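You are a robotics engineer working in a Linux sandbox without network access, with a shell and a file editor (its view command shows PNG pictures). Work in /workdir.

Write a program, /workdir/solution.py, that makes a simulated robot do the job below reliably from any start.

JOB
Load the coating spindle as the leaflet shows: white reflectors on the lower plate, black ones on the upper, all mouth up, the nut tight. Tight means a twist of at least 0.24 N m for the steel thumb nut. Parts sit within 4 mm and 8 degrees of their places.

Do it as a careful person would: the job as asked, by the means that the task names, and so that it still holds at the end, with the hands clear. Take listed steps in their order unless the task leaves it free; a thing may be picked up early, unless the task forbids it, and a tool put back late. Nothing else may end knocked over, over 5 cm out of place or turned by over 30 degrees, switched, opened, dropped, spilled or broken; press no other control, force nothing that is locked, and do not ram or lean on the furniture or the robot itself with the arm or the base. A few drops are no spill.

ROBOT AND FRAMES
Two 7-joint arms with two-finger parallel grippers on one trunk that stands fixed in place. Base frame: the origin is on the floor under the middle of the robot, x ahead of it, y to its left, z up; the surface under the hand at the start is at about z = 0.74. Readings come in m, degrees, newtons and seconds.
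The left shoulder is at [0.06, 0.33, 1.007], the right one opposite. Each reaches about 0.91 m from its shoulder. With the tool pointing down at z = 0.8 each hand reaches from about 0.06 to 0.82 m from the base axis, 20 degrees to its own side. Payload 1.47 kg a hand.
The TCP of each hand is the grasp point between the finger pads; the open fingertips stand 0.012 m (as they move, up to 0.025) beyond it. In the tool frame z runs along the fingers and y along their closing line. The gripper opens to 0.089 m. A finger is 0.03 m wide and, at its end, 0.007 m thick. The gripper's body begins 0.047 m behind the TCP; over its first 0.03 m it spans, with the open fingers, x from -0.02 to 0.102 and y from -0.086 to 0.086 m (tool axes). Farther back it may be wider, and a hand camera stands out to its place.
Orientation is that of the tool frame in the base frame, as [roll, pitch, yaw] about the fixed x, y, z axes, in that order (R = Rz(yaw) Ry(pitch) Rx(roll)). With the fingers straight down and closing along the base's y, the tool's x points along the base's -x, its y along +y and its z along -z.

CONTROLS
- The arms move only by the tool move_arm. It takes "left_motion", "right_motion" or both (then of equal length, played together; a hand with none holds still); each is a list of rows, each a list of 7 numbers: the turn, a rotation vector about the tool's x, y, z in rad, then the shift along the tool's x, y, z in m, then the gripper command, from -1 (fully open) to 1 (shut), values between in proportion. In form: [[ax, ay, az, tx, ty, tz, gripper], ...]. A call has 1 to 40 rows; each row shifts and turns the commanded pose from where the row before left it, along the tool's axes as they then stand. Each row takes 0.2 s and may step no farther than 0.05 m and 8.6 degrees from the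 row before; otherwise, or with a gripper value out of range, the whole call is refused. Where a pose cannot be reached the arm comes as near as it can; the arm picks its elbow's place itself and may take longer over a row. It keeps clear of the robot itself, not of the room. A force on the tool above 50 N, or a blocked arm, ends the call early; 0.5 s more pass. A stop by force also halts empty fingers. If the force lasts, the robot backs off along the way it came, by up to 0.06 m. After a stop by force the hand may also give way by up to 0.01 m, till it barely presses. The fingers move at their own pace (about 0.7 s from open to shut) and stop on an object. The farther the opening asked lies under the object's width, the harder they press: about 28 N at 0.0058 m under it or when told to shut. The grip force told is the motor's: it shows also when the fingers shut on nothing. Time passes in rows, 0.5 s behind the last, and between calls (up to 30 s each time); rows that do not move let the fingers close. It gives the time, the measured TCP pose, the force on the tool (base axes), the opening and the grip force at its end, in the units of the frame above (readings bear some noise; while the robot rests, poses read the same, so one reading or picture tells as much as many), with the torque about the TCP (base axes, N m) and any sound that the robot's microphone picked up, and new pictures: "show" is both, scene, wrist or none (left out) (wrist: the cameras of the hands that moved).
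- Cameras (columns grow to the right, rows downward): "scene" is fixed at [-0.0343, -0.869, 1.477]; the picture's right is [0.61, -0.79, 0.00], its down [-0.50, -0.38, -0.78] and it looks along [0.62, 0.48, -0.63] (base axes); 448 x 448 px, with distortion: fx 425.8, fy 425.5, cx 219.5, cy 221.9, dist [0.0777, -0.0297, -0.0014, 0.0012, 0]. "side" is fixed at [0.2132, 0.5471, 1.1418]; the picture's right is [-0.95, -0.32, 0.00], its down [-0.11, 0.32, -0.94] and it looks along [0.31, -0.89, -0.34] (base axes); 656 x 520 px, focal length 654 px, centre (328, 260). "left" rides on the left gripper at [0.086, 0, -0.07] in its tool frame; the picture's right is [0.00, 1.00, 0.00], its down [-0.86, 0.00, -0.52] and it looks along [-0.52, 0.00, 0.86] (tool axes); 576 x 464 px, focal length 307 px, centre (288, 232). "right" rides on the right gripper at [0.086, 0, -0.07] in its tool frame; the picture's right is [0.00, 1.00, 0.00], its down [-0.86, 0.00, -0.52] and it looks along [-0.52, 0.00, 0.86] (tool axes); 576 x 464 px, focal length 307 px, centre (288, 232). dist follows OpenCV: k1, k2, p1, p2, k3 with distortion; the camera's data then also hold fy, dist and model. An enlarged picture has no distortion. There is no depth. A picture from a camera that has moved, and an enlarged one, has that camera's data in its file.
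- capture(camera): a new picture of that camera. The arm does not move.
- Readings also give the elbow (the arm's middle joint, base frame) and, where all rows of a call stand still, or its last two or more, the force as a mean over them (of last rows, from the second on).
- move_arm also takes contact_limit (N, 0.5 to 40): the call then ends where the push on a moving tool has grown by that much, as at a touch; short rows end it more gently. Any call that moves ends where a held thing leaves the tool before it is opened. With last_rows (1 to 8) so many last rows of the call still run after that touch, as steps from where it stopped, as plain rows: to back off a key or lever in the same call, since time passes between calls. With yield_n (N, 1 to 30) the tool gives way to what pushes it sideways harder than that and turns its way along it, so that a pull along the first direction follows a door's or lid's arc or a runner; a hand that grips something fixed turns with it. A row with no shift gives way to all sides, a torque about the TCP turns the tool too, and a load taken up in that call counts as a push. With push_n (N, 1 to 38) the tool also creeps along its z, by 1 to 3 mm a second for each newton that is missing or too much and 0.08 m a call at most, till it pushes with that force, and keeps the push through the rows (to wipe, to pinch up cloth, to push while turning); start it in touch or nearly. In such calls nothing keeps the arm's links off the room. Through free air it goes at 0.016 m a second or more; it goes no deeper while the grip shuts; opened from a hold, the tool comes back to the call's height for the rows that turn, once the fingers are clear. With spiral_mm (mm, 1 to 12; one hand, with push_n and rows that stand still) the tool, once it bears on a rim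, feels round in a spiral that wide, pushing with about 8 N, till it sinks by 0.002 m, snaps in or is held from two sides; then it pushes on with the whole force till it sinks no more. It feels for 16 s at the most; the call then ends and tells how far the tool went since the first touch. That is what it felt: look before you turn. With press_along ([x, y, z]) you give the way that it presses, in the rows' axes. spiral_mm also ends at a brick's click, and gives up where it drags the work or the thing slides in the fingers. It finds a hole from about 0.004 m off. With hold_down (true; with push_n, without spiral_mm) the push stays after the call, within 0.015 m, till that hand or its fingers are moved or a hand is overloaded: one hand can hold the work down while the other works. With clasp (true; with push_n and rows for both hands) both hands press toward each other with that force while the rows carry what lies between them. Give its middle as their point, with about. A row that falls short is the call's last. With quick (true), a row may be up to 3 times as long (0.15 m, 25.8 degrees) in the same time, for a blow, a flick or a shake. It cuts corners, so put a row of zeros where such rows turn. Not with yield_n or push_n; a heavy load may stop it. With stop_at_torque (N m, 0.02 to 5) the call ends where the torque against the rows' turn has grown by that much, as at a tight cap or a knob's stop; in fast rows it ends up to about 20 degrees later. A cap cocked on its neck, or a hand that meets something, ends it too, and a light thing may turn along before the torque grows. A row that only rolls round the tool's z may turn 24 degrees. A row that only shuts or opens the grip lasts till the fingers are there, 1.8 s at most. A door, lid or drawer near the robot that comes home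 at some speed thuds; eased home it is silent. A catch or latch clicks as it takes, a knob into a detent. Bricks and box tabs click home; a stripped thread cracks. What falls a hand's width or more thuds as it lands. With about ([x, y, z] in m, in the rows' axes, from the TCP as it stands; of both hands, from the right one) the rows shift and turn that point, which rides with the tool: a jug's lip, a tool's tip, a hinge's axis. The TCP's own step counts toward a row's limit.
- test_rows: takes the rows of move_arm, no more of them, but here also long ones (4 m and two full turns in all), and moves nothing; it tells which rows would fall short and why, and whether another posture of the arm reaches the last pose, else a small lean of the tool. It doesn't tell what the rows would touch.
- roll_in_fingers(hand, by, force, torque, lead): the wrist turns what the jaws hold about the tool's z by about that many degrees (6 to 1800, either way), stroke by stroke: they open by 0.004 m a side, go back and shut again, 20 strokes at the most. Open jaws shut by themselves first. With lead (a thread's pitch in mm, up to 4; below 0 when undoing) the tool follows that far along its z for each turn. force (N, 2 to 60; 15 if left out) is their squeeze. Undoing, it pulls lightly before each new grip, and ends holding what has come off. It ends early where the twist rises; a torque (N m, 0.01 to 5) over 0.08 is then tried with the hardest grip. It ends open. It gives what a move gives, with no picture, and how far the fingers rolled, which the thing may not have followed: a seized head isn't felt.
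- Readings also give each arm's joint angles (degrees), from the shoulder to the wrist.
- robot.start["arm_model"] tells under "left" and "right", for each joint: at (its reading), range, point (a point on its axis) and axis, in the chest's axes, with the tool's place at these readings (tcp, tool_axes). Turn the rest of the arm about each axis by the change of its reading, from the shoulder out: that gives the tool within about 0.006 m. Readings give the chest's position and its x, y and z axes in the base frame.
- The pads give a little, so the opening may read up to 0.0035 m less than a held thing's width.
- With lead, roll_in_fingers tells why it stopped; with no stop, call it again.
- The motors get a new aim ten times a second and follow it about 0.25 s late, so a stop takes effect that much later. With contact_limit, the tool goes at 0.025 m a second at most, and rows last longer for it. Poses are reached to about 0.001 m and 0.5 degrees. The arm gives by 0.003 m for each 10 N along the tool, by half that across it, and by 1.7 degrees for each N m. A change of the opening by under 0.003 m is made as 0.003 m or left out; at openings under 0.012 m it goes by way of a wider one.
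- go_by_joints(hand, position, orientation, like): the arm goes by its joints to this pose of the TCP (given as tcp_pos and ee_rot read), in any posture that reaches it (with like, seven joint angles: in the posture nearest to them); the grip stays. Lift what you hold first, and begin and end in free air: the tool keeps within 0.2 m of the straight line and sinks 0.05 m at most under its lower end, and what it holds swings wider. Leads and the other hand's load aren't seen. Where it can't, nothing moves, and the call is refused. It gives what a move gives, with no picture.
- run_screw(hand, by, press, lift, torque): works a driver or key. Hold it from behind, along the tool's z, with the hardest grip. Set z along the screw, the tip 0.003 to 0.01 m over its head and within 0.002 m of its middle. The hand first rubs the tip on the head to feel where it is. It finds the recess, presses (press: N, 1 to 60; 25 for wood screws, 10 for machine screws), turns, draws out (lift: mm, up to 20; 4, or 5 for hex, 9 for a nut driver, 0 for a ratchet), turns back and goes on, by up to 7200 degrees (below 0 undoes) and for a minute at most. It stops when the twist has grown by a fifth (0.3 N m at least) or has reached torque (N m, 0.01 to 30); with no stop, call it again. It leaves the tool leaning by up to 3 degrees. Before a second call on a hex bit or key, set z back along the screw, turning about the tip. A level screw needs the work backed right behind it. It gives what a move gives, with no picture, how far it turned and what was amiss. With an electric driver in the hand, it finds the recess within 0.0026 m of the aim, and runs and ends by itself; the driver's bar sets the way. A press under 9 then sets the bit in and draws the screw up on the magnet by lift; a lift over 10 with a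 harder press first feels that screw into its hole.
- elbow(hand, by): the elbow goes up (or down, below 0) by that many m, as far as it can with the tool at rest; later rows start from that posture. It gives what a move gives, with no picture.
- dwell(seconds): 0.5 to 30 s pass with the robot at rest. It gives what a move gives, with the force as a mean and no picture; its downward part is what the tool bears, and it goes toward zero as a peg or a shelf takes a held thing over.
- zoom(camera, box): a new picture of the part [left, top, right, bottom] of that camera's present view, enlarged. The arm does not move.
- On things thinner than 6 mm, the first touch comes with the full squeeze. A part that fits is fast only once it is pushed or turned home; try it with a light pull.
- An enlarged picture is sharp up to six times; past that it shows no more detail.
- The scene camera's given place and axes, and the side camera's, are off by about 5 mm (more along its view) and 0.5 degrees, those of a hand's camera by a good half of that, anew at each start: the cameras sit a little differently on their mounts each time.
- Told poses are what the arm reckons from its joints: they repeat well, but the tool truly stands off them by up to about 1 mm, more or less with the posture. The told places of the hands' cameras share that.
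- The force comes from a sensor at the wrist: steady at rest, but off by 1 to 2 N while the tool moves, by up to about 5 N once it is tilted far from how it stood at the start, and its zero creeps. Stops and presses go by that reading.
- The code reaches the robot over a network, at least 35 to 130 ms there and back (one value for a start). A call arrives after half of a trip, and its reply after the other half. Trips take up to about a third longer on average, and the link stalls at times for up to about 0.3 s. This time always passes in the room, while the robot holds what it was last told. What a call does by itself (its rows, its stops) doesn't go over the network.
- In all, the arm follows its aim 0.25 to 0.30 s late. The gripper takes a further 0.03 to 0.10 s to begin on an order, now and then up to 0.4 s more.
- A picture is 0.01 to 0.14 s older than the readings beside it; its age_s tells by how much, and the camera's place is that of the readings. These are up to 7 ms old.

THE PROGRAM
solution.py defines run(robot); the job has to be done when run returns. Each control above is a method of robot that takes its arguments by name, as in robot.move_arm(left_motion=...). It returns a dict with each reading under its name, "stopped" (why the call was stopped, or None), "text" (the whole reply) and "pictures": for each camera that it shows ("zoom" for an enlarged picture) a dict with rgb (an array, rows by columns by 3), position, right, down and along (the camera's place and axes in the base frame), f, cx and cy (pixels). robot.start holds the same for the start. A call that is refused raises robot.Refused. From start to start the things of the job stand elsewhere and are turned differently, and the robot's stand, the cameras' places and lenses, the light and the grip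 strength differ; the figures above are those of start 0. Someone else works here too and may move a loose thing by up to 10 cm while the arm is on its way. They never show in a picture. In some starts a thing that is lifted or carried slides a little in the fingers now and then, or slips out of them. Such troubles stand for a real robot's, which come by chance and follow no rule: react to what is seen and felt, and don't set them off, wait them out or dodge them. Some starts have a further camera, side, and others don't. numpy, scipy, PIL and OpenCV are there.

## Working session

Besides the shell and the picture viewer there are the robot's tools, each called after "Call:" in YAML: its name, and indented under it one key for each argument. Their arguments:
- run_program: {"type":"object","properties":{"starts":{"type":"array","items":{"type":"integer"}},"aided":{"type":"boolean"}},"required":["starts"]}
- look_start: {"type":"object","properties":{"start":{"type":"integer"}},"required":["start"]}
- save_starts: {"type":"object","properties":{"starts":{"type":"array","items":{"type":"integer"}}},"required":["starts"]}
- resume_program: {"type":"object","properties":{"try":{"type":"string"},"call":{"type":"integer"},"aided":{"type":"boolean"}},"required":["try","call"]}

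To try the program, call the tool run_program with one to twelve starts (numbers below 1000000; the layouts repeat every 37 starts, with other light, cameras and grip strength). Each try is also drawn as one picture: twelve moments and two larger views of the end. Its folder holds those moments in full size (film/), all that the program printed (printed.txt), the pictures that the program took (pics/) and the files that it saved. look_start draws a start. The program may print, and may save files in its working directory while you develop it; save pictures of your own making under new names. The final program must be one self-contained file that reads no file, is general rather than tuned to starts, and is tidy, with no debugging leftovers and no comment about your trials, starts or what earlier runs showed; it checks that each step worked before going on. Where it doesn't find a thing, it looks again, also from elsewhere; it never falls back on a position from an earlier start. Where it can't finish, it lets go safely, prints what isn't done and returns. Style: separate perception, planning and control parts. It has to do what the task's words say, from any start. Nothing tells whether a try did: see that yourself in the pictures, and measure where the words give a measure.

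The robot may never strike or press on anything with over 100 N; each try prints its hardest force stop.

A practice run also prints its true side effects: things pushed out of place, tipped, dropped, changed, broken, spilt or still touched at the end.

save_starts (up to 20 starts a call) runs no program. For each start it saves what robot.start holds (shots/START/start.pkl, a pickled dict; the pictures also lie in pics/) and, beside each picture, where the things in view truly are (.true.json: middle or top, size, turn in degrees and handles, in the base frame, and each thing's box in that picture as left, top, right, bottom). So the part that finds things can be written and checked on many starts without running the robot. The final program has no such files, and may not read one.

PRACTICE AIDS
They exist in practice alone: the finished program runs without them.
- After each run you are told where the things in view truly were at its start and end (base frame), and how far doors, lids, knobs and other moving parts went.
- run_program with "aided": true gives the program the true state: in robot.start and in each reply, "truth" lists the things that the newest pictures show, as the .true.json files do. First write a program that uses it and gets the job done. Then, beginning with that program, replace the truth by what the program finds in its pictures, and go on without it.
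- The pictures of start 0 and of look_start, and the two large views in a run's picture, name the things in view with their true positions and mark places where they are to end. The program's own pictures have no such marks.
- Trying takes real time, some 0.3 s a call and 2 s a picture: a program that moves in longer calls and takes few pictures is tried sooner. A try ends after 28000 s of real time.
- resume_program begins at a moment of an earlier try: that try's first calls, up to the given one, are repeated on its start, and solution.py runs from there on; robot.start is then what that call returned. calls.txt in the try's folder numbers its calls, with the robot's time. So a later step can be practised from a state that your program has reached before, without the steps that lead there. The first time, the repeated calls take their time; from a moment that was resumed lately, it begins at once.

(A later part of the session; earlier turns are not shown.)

Call:
run_program:
  starts: [301,302,303,304,305,306,307,308,309,310,311,312]

```text
start 301: the program ran to its end; ended at 641 s after 392 calls; force stops 0; side effects: none; picture: runs/040_start301/film.png
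truly, at the start (base frame, m): tier plate middle [0.687, -0.171, 0.753], turned -96.0 degrees; brass spacer middle [0.505, -0.633, 0.751], turned -51.0 degrees; white raw reflector middle [0.475, -0.267, 0.756], turned 179.0 degrees; white raw reflector middle [0.521, -0.041, 0.756], turned 117.0 degrees; white raw reflector middle [0.545, -0.131, 0.756], turned 117.0 degrees; white raw reflector middle [0.698, 0.037, 0.756], turned -151.0 degrees; tier plate middle [0.644, -0.558, 0.753], turned -90.0 degrees; brass spacer middle [0.398, -0.312, 0.751], turned 107.0 degrees; black raw reflector middle [0.419, -0.463, 0.756], turned -92.0 degrees; black raw reflector middle [0.497, -0.467, 0.756], turned 103.0 degrees; black raw reflector middle [0.731, -0.336, 0.756], turned 31.0 degrees; black raw reflector middle [0.477, -0.352, 0.756], turned 179.0 degrees; shield disc middle [0.497, 0.074, 0.747], turned -167.0 degrees; lot ring middle [0.645, -0.04, 0.745], turned -27.0 degrees; steel thumb nut middle [0.471, -0.15, 0.747], turned -50.0 degrees; coating spindle middle [0.61, -0.34, 0.815], turned -90.0 degrees
truly, at the end (base frame, m): tier plate middle [0.61, -0.34, 0.769], turned 180.0 degrees; brass spacer middle [0.611, -0.34, 0.794], turned -26.0 degrees; white raw reflector middle [0.65, -0.3, 0.785], turned -171.0 degrees; white raw reflector middle [0.571, -0.301, 0.785], turned 77.0 degrees; white raw reflector middle [0.65, -0.379, 0.785], turned 82.0 degrees; white raw reflector middle [0.571, -0.38, 0.785], turned -171.0 degrees; tier plate middle [0.61, -0.34, 0.818], turned -90.0 degrees; brass spacer middle [0.611, -0.34, 0.843], turned 102.0 degrees; black raw reflector middle [0.572, -0.3, 0.834], turned -69.0 degrees; black raw reflector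 middle [0.65, -0.379, 0.834], turned 110.0 degrees; black raw reflector middle [0.65, -0.301, 0.834], turned 36.0 degrees; black raw reflector middle [0.571, -0.379, 0.834], turned -51.0 degrees; shield disc middle [0.611, -0.34, 0.861], turned 148.0 degrees; lot ring middle [0.611, -0.339, 0.873], turned -52.0 degrees; steel thumb nut middle [0.61, -0.34, 0.885], turned -112.0 degrees; coating spindle middle [0.61, -0.34, 0.815], turned -90.0 degrees
Setback: the white reflector isn't where it was.
The nut withstands a twist of 0.33 N m.
The spindle is loaded and the nut is tight.

start 302: the program ran to its end; ended at 630 s after 349 calls; force stops 0; side effects: none; picture: runs/040_start302/film.png
truly, at the start (base frame, m): tier plate middle [0.701, -0.226, 0.753], turned -85.0 degrees; brass spacer middle [0.502, -0.306, 0.751], turned 14.0 degrees; white raw reflector middle [0.755, -0.506, 0.756], turned -177.0 degrees; white raw reflector middle [0.497, -0.24, 0.756], turned -127.0 degrees; white raw reflector middle [0.67, -0.084, 0.756], turned 38.0 degrees; white raw reflector middle [0.851, -0.008, 0.756], turned -101.0 degrees; tier plate middle [0.637, -0.607, 0.753], turned -90.0 degrees; brass spacer middle [0.582, -0.173, 0.751], turned 96.0 degrees; black raw reflector middle [0.487, -0.42, 0.756], turned -23.0 degrees; black raw reflector middle [0.655, -0.778, 0.756], turned -109.0 degrees; black raw reflector middle [0.469, -0.507, 0.756], turned -132.0 degrees; black raw reflector middle [0.489, -0.626, 0.756], turned -57.0 degrees; shield disc middle [0.58, 0.078, 0.747], turned 67.0 degrees; lot ring middle [0.4, -0.302, 0.745], turned -107.0 degrees; steel thumb nut middle [0.581, -0.231, 0.747], turned 85.0 degrees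; coating spindle middle [0.66, -0.39, 0.815], turned -90.0 degrees
truly, at the end (base frame, m): tier plate middle [0.66, -0.39, 0.769], turned 178.0 degrees; brass spacer middle [0.66, -0.39, 0.794], turned -91.0 degrees; white raw reflector middle [0.701, -0.352, 0.785], turned 111.0 degrees; white raw reflector middle [0.699, -0.431, 0.785], turned -151.0 degrees; white raw reflector middle [0.622, -0.349, 0.785], turned 2.0 degrees; white raw reflector middle [0.619, -0.428, 0.785], turned -106.0 degrees; tier plate middle [0.66, -0.39, 0.818], turned -90.0 degrees; brass spacer middle [0.66, -0.39, 0.843], turned 56.0 degrees; black raw reflector middle [0.7, -0.351, 0.834], turned -14.0 degrees; black raw reflector middle [0.621, -0.429, 0.834], turned -79.0 degrees; black raw reflector middle [0.7, -0.429, 0.834], turned -117.0 degrees; black raw reflector middle [0.621, -0.35, 0.834], turned -22.0 degrees; shield disc middle [0.661, -0.39, 0.861], turned 22.0 degrees; lot ring middle [0.66, -0.389, 0.873], turned -117.0 degrees; steel thumb nut middle [0.66, -0.39, 0.885], turned 31.0 degrees; coating spindle middle [0.66, -0.39, 0.815], turned -90.0 degrees
The nut withstands a twist of 0.38 N m.
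The spindle is loaded and the nut is tight.

start 303: the program ran to its end; ended at 653 s after 375 calls; force stops 0; side effects: none; picture: runs/040_start303/film.png
truly, at the start (base frame, m): tier plate middle [0.745, -0.26, 0.753], turned -97.0 degrees; brass spacer middle [0.536, -0.515, 0.751], turned -163.0 degrees; white raw reflector middle [0.542, -0.199, 0.756], turned -6.0 degrees; white raw reflector middle [0.555, -0.375, 0.756], turned -178.0 degrees; white raw reflector middle [0.477, -0.362, 0.756], turned 165.0 degrees; white raw reflector middle [0.605, 0.02, 0.756], turned 101.0 degrees; tier plate middle [0.71, -0.624, 0.753], turned -99.0 degrees; brass spacer middle [0.565, -0.693, 0.751], turned -95.0 degrees; black raw reflector middle [0.6, -0.808, 0.756], turned 115.0 degrees; black raw reflector middle [0.381, -0.606, 0.756], turned -86.0 degrees; black raw reflector middle [0.464, -0.476, 0.756], turned 43.0 degrees; black raw reflector middle [0.506, -0.588, 0.756], turned 113.0 degrees; shield disc middle [0.554, -0.088, 0.747], turned 178.0 degrees; lot ring middle [0.756, -0.093, 0.745], turned 74.0 degrees; steel thumb nut middle [0.872, -0.097, 0.747], turned -126.0 degrees; coating spindle middle [0.66, -0.44, 0.815], turned -90.0 degrees
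truly, at the end (base frame, m): tier plate middle [0.661, -0.44, 0.818], turned -90.0 degrees; brass spacer middle [0.661, -0.44, 0.794], turned -153.0 degrees; white raw reflector middle [0.62, -0.401, 0.785], turned -35.0 degrees; white raw reflector middle [0.7, -0.4, 0.785], turned -156.0 degrees; white raw reflector middle [0.701, -0.479, 0.785], turned 150.0 degrees; white raw reflector middle [0.622, -0.48, 0.785], turned 85.0 degrees; tier plate middle [0.66, -0.44, 0.769], turned -89.0 degrees; brass spacer middle [0.661, -0.44, 0.843], turned -70.0 degrees; black raw reflector middle [0.621, -0.479, 0.834], turned 150.0 degrees; black raw reflector middle [0.622, -0.4, 0.834], turned -50.0 degrees; black raw reflector middle [0.701, -0.401, 0.834], turned 59.0 degrees; black raw reflector middle [0.7, -0.479, 0.834], turned 127.0 degrees; shield disc middle [0.661, -0.44, 0.861], turned 143.0 degrees; lot ring middle [0.661, -0.44, 0.873], turned 42.0 degrees; steel thumb nut middle [0.66, -0.44, 0.885], turned 163.0 degrees; coating spindle middle [0.66, -0.44, 0.815], turned -90.0 degrees
Setback: the white reflector has left the fingers.
The nut withstands a twist of 0.42 N m.
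The spindle is loaded and the nut is tight.

start 304: the program ran to its end; ended at 683 s after 355 calls; force stops 0; side effects: none; picture: runs/040_start304/film.png
truly, at the start (base frame, m): tier plate middle [0.663, -0.221, 0.753], turned -104.0 degrees; brass spacer middle [0.428, -0.505, 0.751], turned 55.0 degrees; white raw reflector middle [0.404, -0.306, 0.756], turned 51.0 degrees; white raw reflector middle [0.354, -0.081, 0.756], turned -83.0 degrees; white raw reflector middle [0.44, -0.002, 0.756], turned -53.0 degrees; white raw reflector middle [0.545, -0.069, 0.756], turned -10.0 degrees; tier plate middle [0.692, -0.582, 0.753], turned -86.0 degrees; brass spacer middle [0.482, -0.362, 0.751], turned -32.0 degrees; black raw reflector middle [0.493, -0.481, 0.756], turned -96.0 degrees; black raw reflector middle [0.433, -0.64, 0.756], turned 73.0 degrees; black raw reflector middle [0.558, -0.594, 0.756], turned 103.0 degrees; black raw reflector middle [0.736, -0.419, 0.756], turned 62.0 degrees; shield disc middle [0.77, 0.017, 0.747], turned -150.0 degrees; lot ring middle [0.621, -0.077, 0.745], turned -162.0 degrees; steel thumb nut middle [0.493, -0.149, 0.747], turned 173.0 degrees; coating spindle middle [0.61, -0.39, 0.815], turned -90.0 degrees
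truly, at the end (base frame, m): tier plate middle [0.61, -0.39, 0.769], turned -91.0 degrees; brass spacer middle [0.61, -0.39, 0.843], turned 67.0 degrees; white raw reflector middle [0.65, -0.351, 0.785], turned 60.0 degrees; white raw reflector middle [0.572, -0.35, 0.785], turned -138.0 degrees; white raw reflector middle [0.57, -0.429, 0.785], turned -84.0 degrees; white raw reflector middle [0.649, -0.429, 0.785], turned -61.0 degrees; tier plate middle [0.611, -0.39, 0.818], turned -90.0 degrees; brass spacer middle [0.611, -0.39, 0.794], turned -17.0 degrees; black raw reflector middle [0.65, -0.429, 0.834], turned -90.0 degrees; black raw reflector middle [0.571, -0.429, 0.834], turned 107.0 degrees; black raw reflector middle [0.571, -0.35, 0.834], turned 133.0 degrees; black raw reflector middle [0.65, -0.349, 0.834], turned 94.0 degrees; shield disc middle [0.61, -0.39, 0.861], turned 166.0 degrees; lot ring middle [0.611, -0.39, 0.873], turned 166.0 degrees; steel thumb nut middle [0.61, -0.39, 0.885], turned 122.0 degrees; coating spindle middle [0.61, -0.39, 0.815], turned -90.0 degrees
The nut withstands a twist of 0.35 N m.
The spindle is loaded and the nut is tight.

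start 305: the program ran to its end; ended at 754 s after 374 calls; force stops 0; side effects: none; picture: runs/040_start305/film.png
truly, at the start (base frame, m): tier plate middle [0.695, -0.26, 0.753], turned -97.0 degrees; brass spacer middle [0.436, -0.669, 0.751], turned -37.0 degrees; white raw reflector middle [0.491, -0.373, 0.756], turned -16.0 degrees; white raw reflector middle [0.333, -0.285, 0.756], turned 27.0 degrees; white raw reflector middle [0.88, -0.139, 0.756], turned 67.0 degrees; white raw reflector middle [0.314, -0.122, 0.756], turned 120.0 degrees; tier plate middle [0.654, -0.619, 0.753], turned 97.0 degrees; brass spacer middle [0.596, -0.765, 0.751], turned -145.0 degrees; black raw reflector middle [0.417, -0.455, 0.756], turned 71.0 degrees; black raw reflector middle [0.399, -0.543, 0.756], turned 84.0 degrees; black raw reflector middle [0.479, -0.788, 0.756], turned -155.0 degrees; black raw reflector middle [0.51, -0.579, 0.756], turned -40.0 degrees; shield disc middle [0.553, -0.16, 0.747], turned 87.0 degrees; lot ring middle [0.605, -0.057, 0.745], turned 118.0 degrees; steel thumb nut middle [0.684, -0.022, 0.747], turned -167.0 degrees; coating spindle middle [0.61, -0.44, 0.815], turned -90.0 degrees
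truly, at the end (base frame, m): tier plate middle [0.611, -0.44, 0.818], turned -92.0 degrees; brass spacer middle [0.611, -0.44, 0.794], turned -23.0 degrees; white raw reflector middle [0.65, -0.401, 0.785], turned 4.0 degrees; white raw reflector middle [0.571, -0.401, 0.785], turned -107.0 degrees; white raw reflector middle [0.571, -0.48, 0.785], turned 76.0 degrees; white raw reflector middle [0.65, -0.479, 0.785], turned 63.0 degrees; tier plate middle [0.611, -0.44, 0.769], turned 180.0 degrees; brass spacer middle [0.611, -0.44, 0.843], turned -116.0 degrees; black raw reflector middle [0.649, -0.481, 0.834], turned 75.0 degrees; black raw reflector middle [0.573, -0.399, 0.834], turned 103.0 degrees; black raw reflector middle [0.57, -0.477, 0.834], turned -116.0 degrees; black raw reflector middle [0.652, -0.402, 0.834], turned -16.0 degrees; shield disc middle [0.611, -0.44, 0.861], turned 57.0 degrees; lot ring middle [0.611, -0.44, 0.873], turned 83.0 degrees; steel thumb nut middle [0.61, -0.44, 0.885], turned 136.0 degrees; coating spindle middle [0.61, -0.44, 0.815], turned -90.0 degrees
The nut withstands a twist of 0.37 N m.
The spindle is loaded and the nut is tight.

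start 306: the program ran to its end; ended at 588 s after 338 calls; force stops 0; side effects: none; picture: runs/040_start306/film.png
truly, at the start (base frame, m): tier plate middle [0.677, -0.165, 0.753], turned -88.0 degrees; brass spacer middle [0.403, -0.181, 0.751], turned -92.0 degrees; white raw reflector middle [0.495, -0.25, 0.756], turned 61.0 degrees; white raw reflector middle [0.31, -0.121, 0.756], turned 28.0 degrees; white raw reflector middle [0.497, -0.444, 0.756], turned -166.0 degrees; white raw reflector middle [0.411, -0.251, 0.756], turned 98.0 degrees; tier plate middle [0.69, -0.512, 0.753], turned -85.0 degrees; brass spacer middle [0.566, -0.461, 0.751], turned -47.0 degrees; black raw reflector middle [0.523, -0.701, 0.756], turned -99.0 degrees; black raw reflector middle [0.368, -0.453, 0.756], turned 101.0 degrees; black raw reflector middle [0.73, -0.342, 0.756], turned -137.0 degrees; black raw reflector middle [0.527, -0.557, 0.756], turned 146.0 degrees; shield disc middle [0.481, -0.151, 0.747], turned 179.0 degrees; lot ring middle [0.63, 0.113, 0.745], turned -21.0 degrees; steel thumb nut middle [0.692, -0.001, 0.747], turned -55.0 degrees; coating spindle middle [0.61, -0.34, 0.815], turned -90.0 degrees
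truly, at the end (base frame, m): tier plate middle [0.61, -0.34, 0.818], turned -91.0 degrees; brass spacer middle [0.611, -0.34, 0.843], turned -118.0 degrees; white raw reflector middle [0.65, -0.3, 0.785], turned 66.0 degrees; white raw reflector middle [0.571, -0.379, 0.785], turned 3.0 degrees; white raw reflector middle [0.65, -0.379, 0.785], turned -167.0 degrees; white raw reflector middle [0.571, -0.3, 0.785], turned 60.0 degrees; tier plate middle [0.61, -0.34, 0.769], turned 0.0 degrees; brass spacer middle [0.611, -0.34, 0.794], turned -163.0 degrees; black raw reflector middle [0.57, -0.378, 0.834], turned -64.0 degrees; black raw reflector middle [0.572, -0.3, 0.834], turned 125.0 degrees; black raw reflector middle [0.651, -0.302, 0.834], turned -105.0 degrees; black raw reflector middle [0.649, -0.38, 0.834], turned 165.0 degrees; shield disc middle [0.611, -0.34, 0.861], turned 154.0 degrees; lot ring middle [0.61, -0.339, 0.873], turned -71.0 degrees; steel thumb nut middle [0.61, -0.34, 0.885], turned -108.0 degrees; coating spindle middle [0.61, -0.34, 0.815], turned -90.0 degrees
The nut withstands a twist of 0.42 N m.
The spindle is loaded and the nut is tight.

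start 307: the program ran to its end; ended at 699 s after 359 calls; force stops 0; side effects: none; picture: runs/040_start307/film.png
truly, at the start (base frame, m): tier plate middle [0.65, -0.238, 0.753], turned -103.0 degrees; brass spacer middle [0.455, -0.123, 0.751], turned -11.0 degrees; white raw reflector middle [0.48, -0.2, 0.756], turned 119.0 degrees; white raw reflector middle [0.414, -0.451, 0.756], turned -166.0 degrees; white raw reflector middle [0.51, -0.297, 0.756], turned -69.0 degrees; white raw reflector middle [0.365, -0.367, 0.756], turned 19.0 degrees; tier plate middle [0.689, -0.606, 0.753], turned -83.0 degrees; brass spacer middle [0.742, -0.388, 0.751], turned -107.0 degrees; black raw reflector middle [0.389, -0.568, 0.756], turned 116.0 degrees; black raw reflector middle [0.489, -0.652, 0.756], turned 89.0 degrees; black raw reflector middle [0.52, -0.572, 0.756], turned 95.0 degrees; black raw reflector middle [0.363, -0.66, 0.756], turned 98.0 degrees; shield disc middle [0.534, -0.017, 0.747], turned -92.0 degrees; lot ring middle [0.643, -0.088, 0.745], turned -118.0 degrees; steel thumb nut middle [0.779, -0.167, 0.747], turned -46.0 degrees; coating spindle middle [0.61, -0.44, 0.815], turned -90.0 degrees
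truly, at the end (base frame, m): tier plate middle [0.61, -0.44, 0.818], turned -92.0 degrees; brass spacer middle [0.611, -0.439, 0.843], turned -51.0 degrees; white raw reflector middle [0.571, -0.4, 0.785], turned 89.0 degrees; white raw reflector middle [0.649, -0.479, 0.785], turned -156.0 degrees; white raw reflector middle [0.65, -0.401, 0.785], turned -58.0 degrees; white raw reflector middle [0.57, -0.479, 0.785], turned 39.0 degrees; tier plate middle [0.61, -0.44, 0.769], turned 0.0 degrees; brass spacer middle [0.611, -0.439, 0.794], turned -113.0 degrees; black raw reflector middle [0.572, -0.399, 0.834], turned 140.0 degrees; black raw reflector middle [0.649, -0.48, 0.834], turned 109.0 degrees; black raw reflector middle [0.651, -0.402, 0.834], turned 96.0 degrees; black raw reflector middle [0.57, -0.478, 0.834], turned 133.0 degrees; shield disc middle [0.611, -0.44, 0.861], turned -139.0 degrees; lot ring middle [0.61, -0.44, 0.873], turned -153.0 degrees; steel thumb nut middle [0.61, -0.44, 0.885], turned 79.0 degrees; coating spindle middle [0.61, -0.44, 0.815], turned -90.0 degrees
The nut withstands a twist of 0.35 N m.
The spindle is loaded and the nut is tight.

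start 308: the program ran to its end; ended at 717 s after 405 calls; force stops 0; side effects: none; picture: runs/040_start308/film.png
truly, at the start (base frame, m): tier plate middle [0.797, -0.035, 0.753], turned 73.0 degrees; brass spacer middle [0.677, -0.134, 0.751], turned 177.0 degrees; white raw reflector middle [0.473, -0.269, 0.756], turned -81.0 degrees; white raw reflector middle [0.547, -0.131, 0.756], turned 82.0 degrees; white raw reflector middle [0.442, -0.131, 0.756], turned 47.0 degrees; white raw reflector middle [0.562, -0.209, 0.756], turned 175.0 degrees; tier plate middle [0.671, -0.581, 0.753], turned 173.0 degrees; brass spacer middle [0.531, -0.543, 0.751], turned 53.0 degrees; black raw reflector middle [0.409, -0.351, 0.756], turned -47.0 degrees; black raw reflector middle [0.437, -0.485, 0.756], turned -19.0 degrees; black raw reflector middle [0.727, -0.395, 0.756], turned -118.0 degrees; black raw reflector middle [0.459, -0.723, 0.756], turned -56.0 degrees; shield disc middle [0.401, 0.009, 0.747], turned -8.0 degrees; lot ring middle [0.674, -0.209, 0.745], turned 18.0 degrees; steel thumb nut middle [0.567, -0.291, 0.747], turned 22.0 degrees; coating spindle middle [0.61, -0.39, 0.815], turned -90.0 degrees
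truly, at the end (base frame, m): tier plate middle [0.61, -0.39, 0.818], turned 90.0 degrees; brass spacer middle [0.611, -0.39, 0.843], turned 152.0 degrees; white raw reflector middle [0.65, -0.35, 0.785], turned -75.0 degrees; white raw reflector middle [0.571, -0.35, 0.785], turned 47.0 degrees; white raw reflector middle [0.571, -0.429, 0.785], turned 31.0 degrees; white raw reflector middle [0.65, -0.43, 0.785], turned 116.0 degrees; tier plate middle [0.61, -0.39, 0.769], turned 180.0 degrees; brass spacer middle [0.611, -0.39, 0.794], turned 62.0 degrees; black raw reflector middle [0.571, -0.351, 0.834], turned -48.0 degrees; black raw reflector middle [0.651, -0.429, 0.834], turned -29.0 degrees; black raw reflector middle [0.65, -0.35, 0.834], turned -106.0 degrees; black raw reflector middle [0.571, -0.43, 0.834], turned 23.0 degrees; shield disc middle [0.611, -0.39, 0.861], turned -58.0 degrees; lot ring middle [0.611, -0.39, 0.873], turned 3.0 degrees; steel thumb nut middle [0.61, -0.39, 0.885], turned -76.0 degrees; coating spindle middle [0.61, -0.39, 0.815], turned -90.0 degrees
Setback: the fingers missed the tier plate.
The nut withstands a twist of 0.45 N m.
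The spindle is loaded and the nut is tight.

start 309: the program ran to its end; ended at 683 s after 384 calls; force stops 0; side effects: none; picture: runs/040_start309/film.png
truly, at the start (base frame, m): tier plate middle [0.662, -0.233, 0.753], turned -88.0 degrees; brass spacer middle [0.591, -0.037, 0.751], turned 34.0 degrees; white raw reflector middle [0.486, -0.319, 0.756], turned 24.0 degrees; white raw reflector middle [0.344, -0.096, 0.756], turned -122.0 degrees; white raw reflector middle [0.743, -0.397, 0.756], turned 172.0 degrees; white raw reflector middle [0.789, -0.076, 0.756], turned -144.0 degrees; tier plate middle [0.692, -0.573, 0.753], turned -85.0 degrees; brass spacer middle [0.416, -0.318, 0.751], turned -134.0 degrees; black raw reflector middle [0.468, -0.416, 0.756], turned -116.0 degrees; black raw reflector middle [0.313, -0.508, 0.756], turned -37.0 degrees; black raw reflector middle [0.572, -0.734, 0.756], turned 91.0 degrees; black raw reflector middle [0.509, -0.576, 0.756], turned 119.0 degrees; shield disc middle [0.696, 0.043, 0.747], turned -140.0 degrees; lot ring middle [0.465, 0.081, 0.745], turned -56.0 degrees; steel thumb nut middle [0.498, -0.205, 0.747], turned 116.0 degrees; coating spindle middle [0.61, -0.39, 0.815], turned -90.0 degrees
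truly, at the end (base frame, m): tier plate middle [0.61, -0.39, 0.769], turned 179.0 degrees; brass spacer middle [0.61, -0.39, 0.843], turned 1.0 degrees; white raw reflector middle [0.649, -0.43, 0.785], turned 9.0 degrees; white raw reflector middle [0.571, -0.35, 0.785], turned -177.0 degrees; white raw reflector middle [0.649, -0.351, 0.785], turned -79.0 degrees; white raw reflector middle [0.57, -0.429, 0.785], turned -164.0 degrees; tier plate middle [0.61, -0.39, 0.818], turned -89.0 degrees; brass spacer middle [0.611, -0.39, 0.794], turned -113.0 degrees; black raw reflector middle [0.649, -0.35, 0.834], turned -84.0 degrees; black raw reflector middle [0.571, -0.43, 0.834], turned -7.0 degrees; black raw reflector middle [0.57, -0.351, 0.834], turned 131.0 degrees; black raw reflector middle [0.65, -0.428, 0.834], turned 139.0 degrees; shield disc middle [0.61, -0.39, 0.861], turned -175.0 degrees; lot ring middle [0.611, -0.39, 0.873], turned -107.0 degrees; steel thumb nut middle [0.61, -0.39, 0.885], turned 72.0 degrees; coating spindle middle [0.61, -0.39, 0.815], turned -90.0 degrees
Setback: the fingers missed the white reflector.
The nut withstands a twist of 0.39 N m.
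The spindle is loaded and the nut is tight.

start 310: the program ran to its end; ended at 756 s after 436 calls; force stops 0; side effects: none; picture: runs/040_start310/film.png
truly, at the start (base frame, m): tier plate middle [0.745, -0.21, 0.753], turned -97.0 degrees; brass spacer middle [0.442, -0.524, 0.751], turned -47.0 degrees; white raw reflector middle [0.563, -0.053, 0.756], turned 110.0 degrees; white raw reflector middle [0.566, -0.178, 0.756], turned -111.0 degrees; white raw reflector middle [0.766, 0.019, 0.756], turned -129.0 degrees; white raw reflector middle [0.432, -0.222, 0.756], turned -116.0 degrees; tier plate middle [0.689, -0.625, 0.753], turned -155.0 degrees; brass spacer middle [0.359, -0.482, 0.751], turned -137.0 degrees; black raw reflector middle [0.547, -0.4, 0.756], turned -32.0 degrees; black raw reflector middle [0.536, -0.615, 0.756], turned -90.0 degrees; black raw reflector middle [0.779, -0.352, 0.756], turned 152.0 degrees; black raw reflector middle [0.513, -0.516, 0.756], turned -51.0 degrees; shield disc middle [0.448, -0.01, 0.747], turned 4.0 degrees; lot ring middle [0.574, -0.251, 0.745], turned -114.0 degrees; steel thumb nut middle [0.865, -0.118, 0.747], turned 171.0 degrees; coating spindle middle [0.66, -0.39, 0.815], turned -90.0 degrees
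truly, at the end (base frame, m): tier plate middle [0.66, -0.39, 0.769], turned 180.0 degrees; brass spacer middle [0.66, -0.389, 0.794], turned -132.0 degrees; white raw reflector middle [0.621, -0.35, 0.785], turned 65.0 degrees; white raw reflector middle [0.7, -0.351, 0.785], turned -54.0 degrees; white raw reflector middle [0.621, -0.429, 0.785], turned -128.0 degrees; white raw reflector middle [0.7, -0.429, 0.785], turned -148.0 degrees; tier plate middle [0.66, -0.39, 0.818], turned 179.0 degrees; brass spacer middle [0.66, -0.39, 0.843], turned -118.0 degrees; black raw reflector middle [0.621, -0.35, 0.834], turned -63.0 degrees; black raw reflector middle [0.62, -0.429, 0.834], turned -65.0 degrees; black raw reflector middle [0.701, -0.351, 0.834], turned 107.0 degrees; black raw reflector middle [0.699, -0.43, 0.834], turned -42.0 degrees; shield disc middle [0.661, -0.39, 0.861], turned -40.0 degrees; lot ring middle [0.661, -0.39, 0.873], turned -129.0 degrees; steel thumb nut middle [0.66, -0.39, 0.885], turned 155.0 degrees; coating spindle middle [0.66, -0.39, 0.815], turned -90.0 degrees
Setback: the tier plate has left the fingers.
Setback: the brass spacer has left the fingers.
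Setback: the shield disc has left the fingers.
The nut withstands a twist of 0.40 N m.
The spindle is loaded and the nut is tight.

start 311: the program ran to its end; ended at 749 s after 411 calls; force stops 0; side effects: none; picture: runs/040_start311/film.png
truly, at the start (base frame, m): tier plate middle [0.695, -0.26, 0.753], turned -97.0 degrees; brass spacer middle [0.435, -0.465, 0.751], turned 22.0 degrees; white raw reflector middle [0.452, -0.166, 0.756], turned -72.0 degrees; white raw reflector middle [0.688, -0.095, 0.756], turned -55.0 degrees; white raw reflector middle [0.882, -0.114, 0.756], turned -8.0 degrees; white raw reflector middle [0.522, -0.263, 0.756], turned -86.0 degrees; tier plate middle [0.687, -0.633, 0.753], turned -85.0 degrees; brass spacer middle [0.566, -0.538, 0.751], turned -50.0 degrees; black raw reflector middle [0.434, -0.392, 0.756], turned -117.0 degrees; black raw reflector middle [0.366, -0.634, 0.756], turned 130.0 degrees; black raw reflector middle [0.513, -0.754, 0.756], turned -53.0 degrees; black raw reflector middle [0.454, -0.547, 0.756], turned -175.0 degrees; shield disc middle [0.466, -0.001, 0.747], turned 98.0 degrees; lot ring middle [0.582, -0.125, 0.745], turned -46.0 degrees; steel thumb nut middle [0.41, -0.306, 0.747], turned -160.0 degrees
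truly, at the end (base frame, m): tier plate middle [0.61, -0.44, 0.818], turned -90.0 degrees; brass spacer middle [0.611, -0.44, 0.843], turned 63.0 degrees; white raw reflector middle [0.649, -0.479, 0.785], turned -112.0 degrees; white raw reflector middle [0.571, -0.4, 0.785], turned -89.0 degrees; white raw reflector middle [0.57, -0.479, 0.785], turned 37.0 degrees; white raw reflector middle [0.65, -0.4, 0.785], turned -99.0 degrees; tier plate middle [0.61, -0.439, 0.769], turned -1.0 degrees; brass spacer middle [0.61, -0.439, 0.794], turned -150.0 degrees; black raw reflector middle [0.65, -0.401, 0.834], turned -100.0 degrees; black raw reflector middle [0.572, -0.4, 0.834], turned 164.0 degrees; black raw reflector middle [0.571, -0.479, 0.834], turned 21.0 degrees; black raw reflector middle [0.65, -0.479, 0.834], turned -175.0 degrees; shield disc middle [0.611, -0.44, 0.861], turned 48.0 degrees; lot ring middle [0.61, -0.44, 0.873], turned -76.0 degrees; steel thumb nut middle [0.61, -0.44, 0.885], turned 161.0 degrees; coating spindle middle [0.61, -0.44, 0.815], turned -90.0 degrees
Setback: the fingers missed the white reflector.
The nut withstands a twist of 0.41 N m.
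The spindle is loaded and the nut is tight.

start 312: the program ran to its end; ended at 626 s after 345 calls; force stops 0; side effects: none; picture: runs/040_start312/film.png
truly, at the start (base frame, m): tier plate middle [0.743, -0.14, 0.753], turned -95.0 degrees; brass spacer middle [0.639, -0.505, 0.751], turned -177.0 degrees; white raw reflector middle [0.553, -0.105, 0.756], turned -40.0 degrees; white raw reflector middle [0.485, -0.384, 0.756], turned 178.0 degrees; white raw reflector middle [0.469, -0.276, 0.756], turned -82.0 degrees; white raw reflector middle [0.742, 0.096, 0.756], turned 27.0 degrees; tier plate middle [0.704, -0.662, 0.753], turned -99.0 degrees; brass spacer middle [0.772, -0.412, 0.751], turned 92.0 degrees; black raw reflector middle [0.612, -0.221, 0.756], turned 153.0 degrees; black raw reflector middle [0.457, -0.484, 0.756], turned -132.0 degrees; black raw reflector middle [0.449, -0.667, 0.756], turned 9.0 degrees; black raw reflector middle [0.749, -0.515, 0.756], turned -158.0 degrees; shield disc middle [0.634, 0.002, 0.747], turned 1.0 degrees; lot ring middle [0.519, -0.183, 0.745], turned 16.0 degrees; steel thumb nut middle [0.605, 0.114, 0.747], turned -33.0 degrees
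truly, at the end (base frame, m): tier plate middle [0.66, -0.34, 0.769], turned 179.0 degrees; brass spacer middle [0.66, -0.34, 0.843], turned -164.0 degrees; white raw reflector middle [0.622, -0.3, 0.785], turned -80.0 degrees; white raw reflector middle [0.7, -0.301, 0.785], turned -161.0 degrees; white raw reflector middle [0.699, -0.38, 0.785], turned -103.0 degrees; white raw reflector middle [0.62, -0.379, 0.785], turned 27.0 degrees; tier plate middle [0.66, -0.34, 0.818], turned -90.0 degrees; brass spacer middle [0.66, -0.34, 0.794], turned 16.0 degrees; black raw reflector middle [0.699, -0.3, 0.834], turned 81.0 degrees; black raw reflector middle [0.7, -0.379, 0.834], turned -117.0 degrees; black raw reflector middle [0.621, -0.379, 0.834], turned 44.0 degrees; black raw reflector middle [0.621, -0.3, 0.834], turned -138.0 degrees; shield disc middle [0.661, -0.34, 0.861], turned -30.0 degrees; lot ring middle [0.66, -0.34, 0.873], turned -4.0 degrees; steel thumb nut middle [0.66, -0.34, 0.885], turned -98.0 degrees; coating spindle middle [0.66, -0.34, 0.815], turned -90.0 degrees
The nut withstands a twist of 0.44 N m.
The spindle is loaded and the nut is tight.
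```

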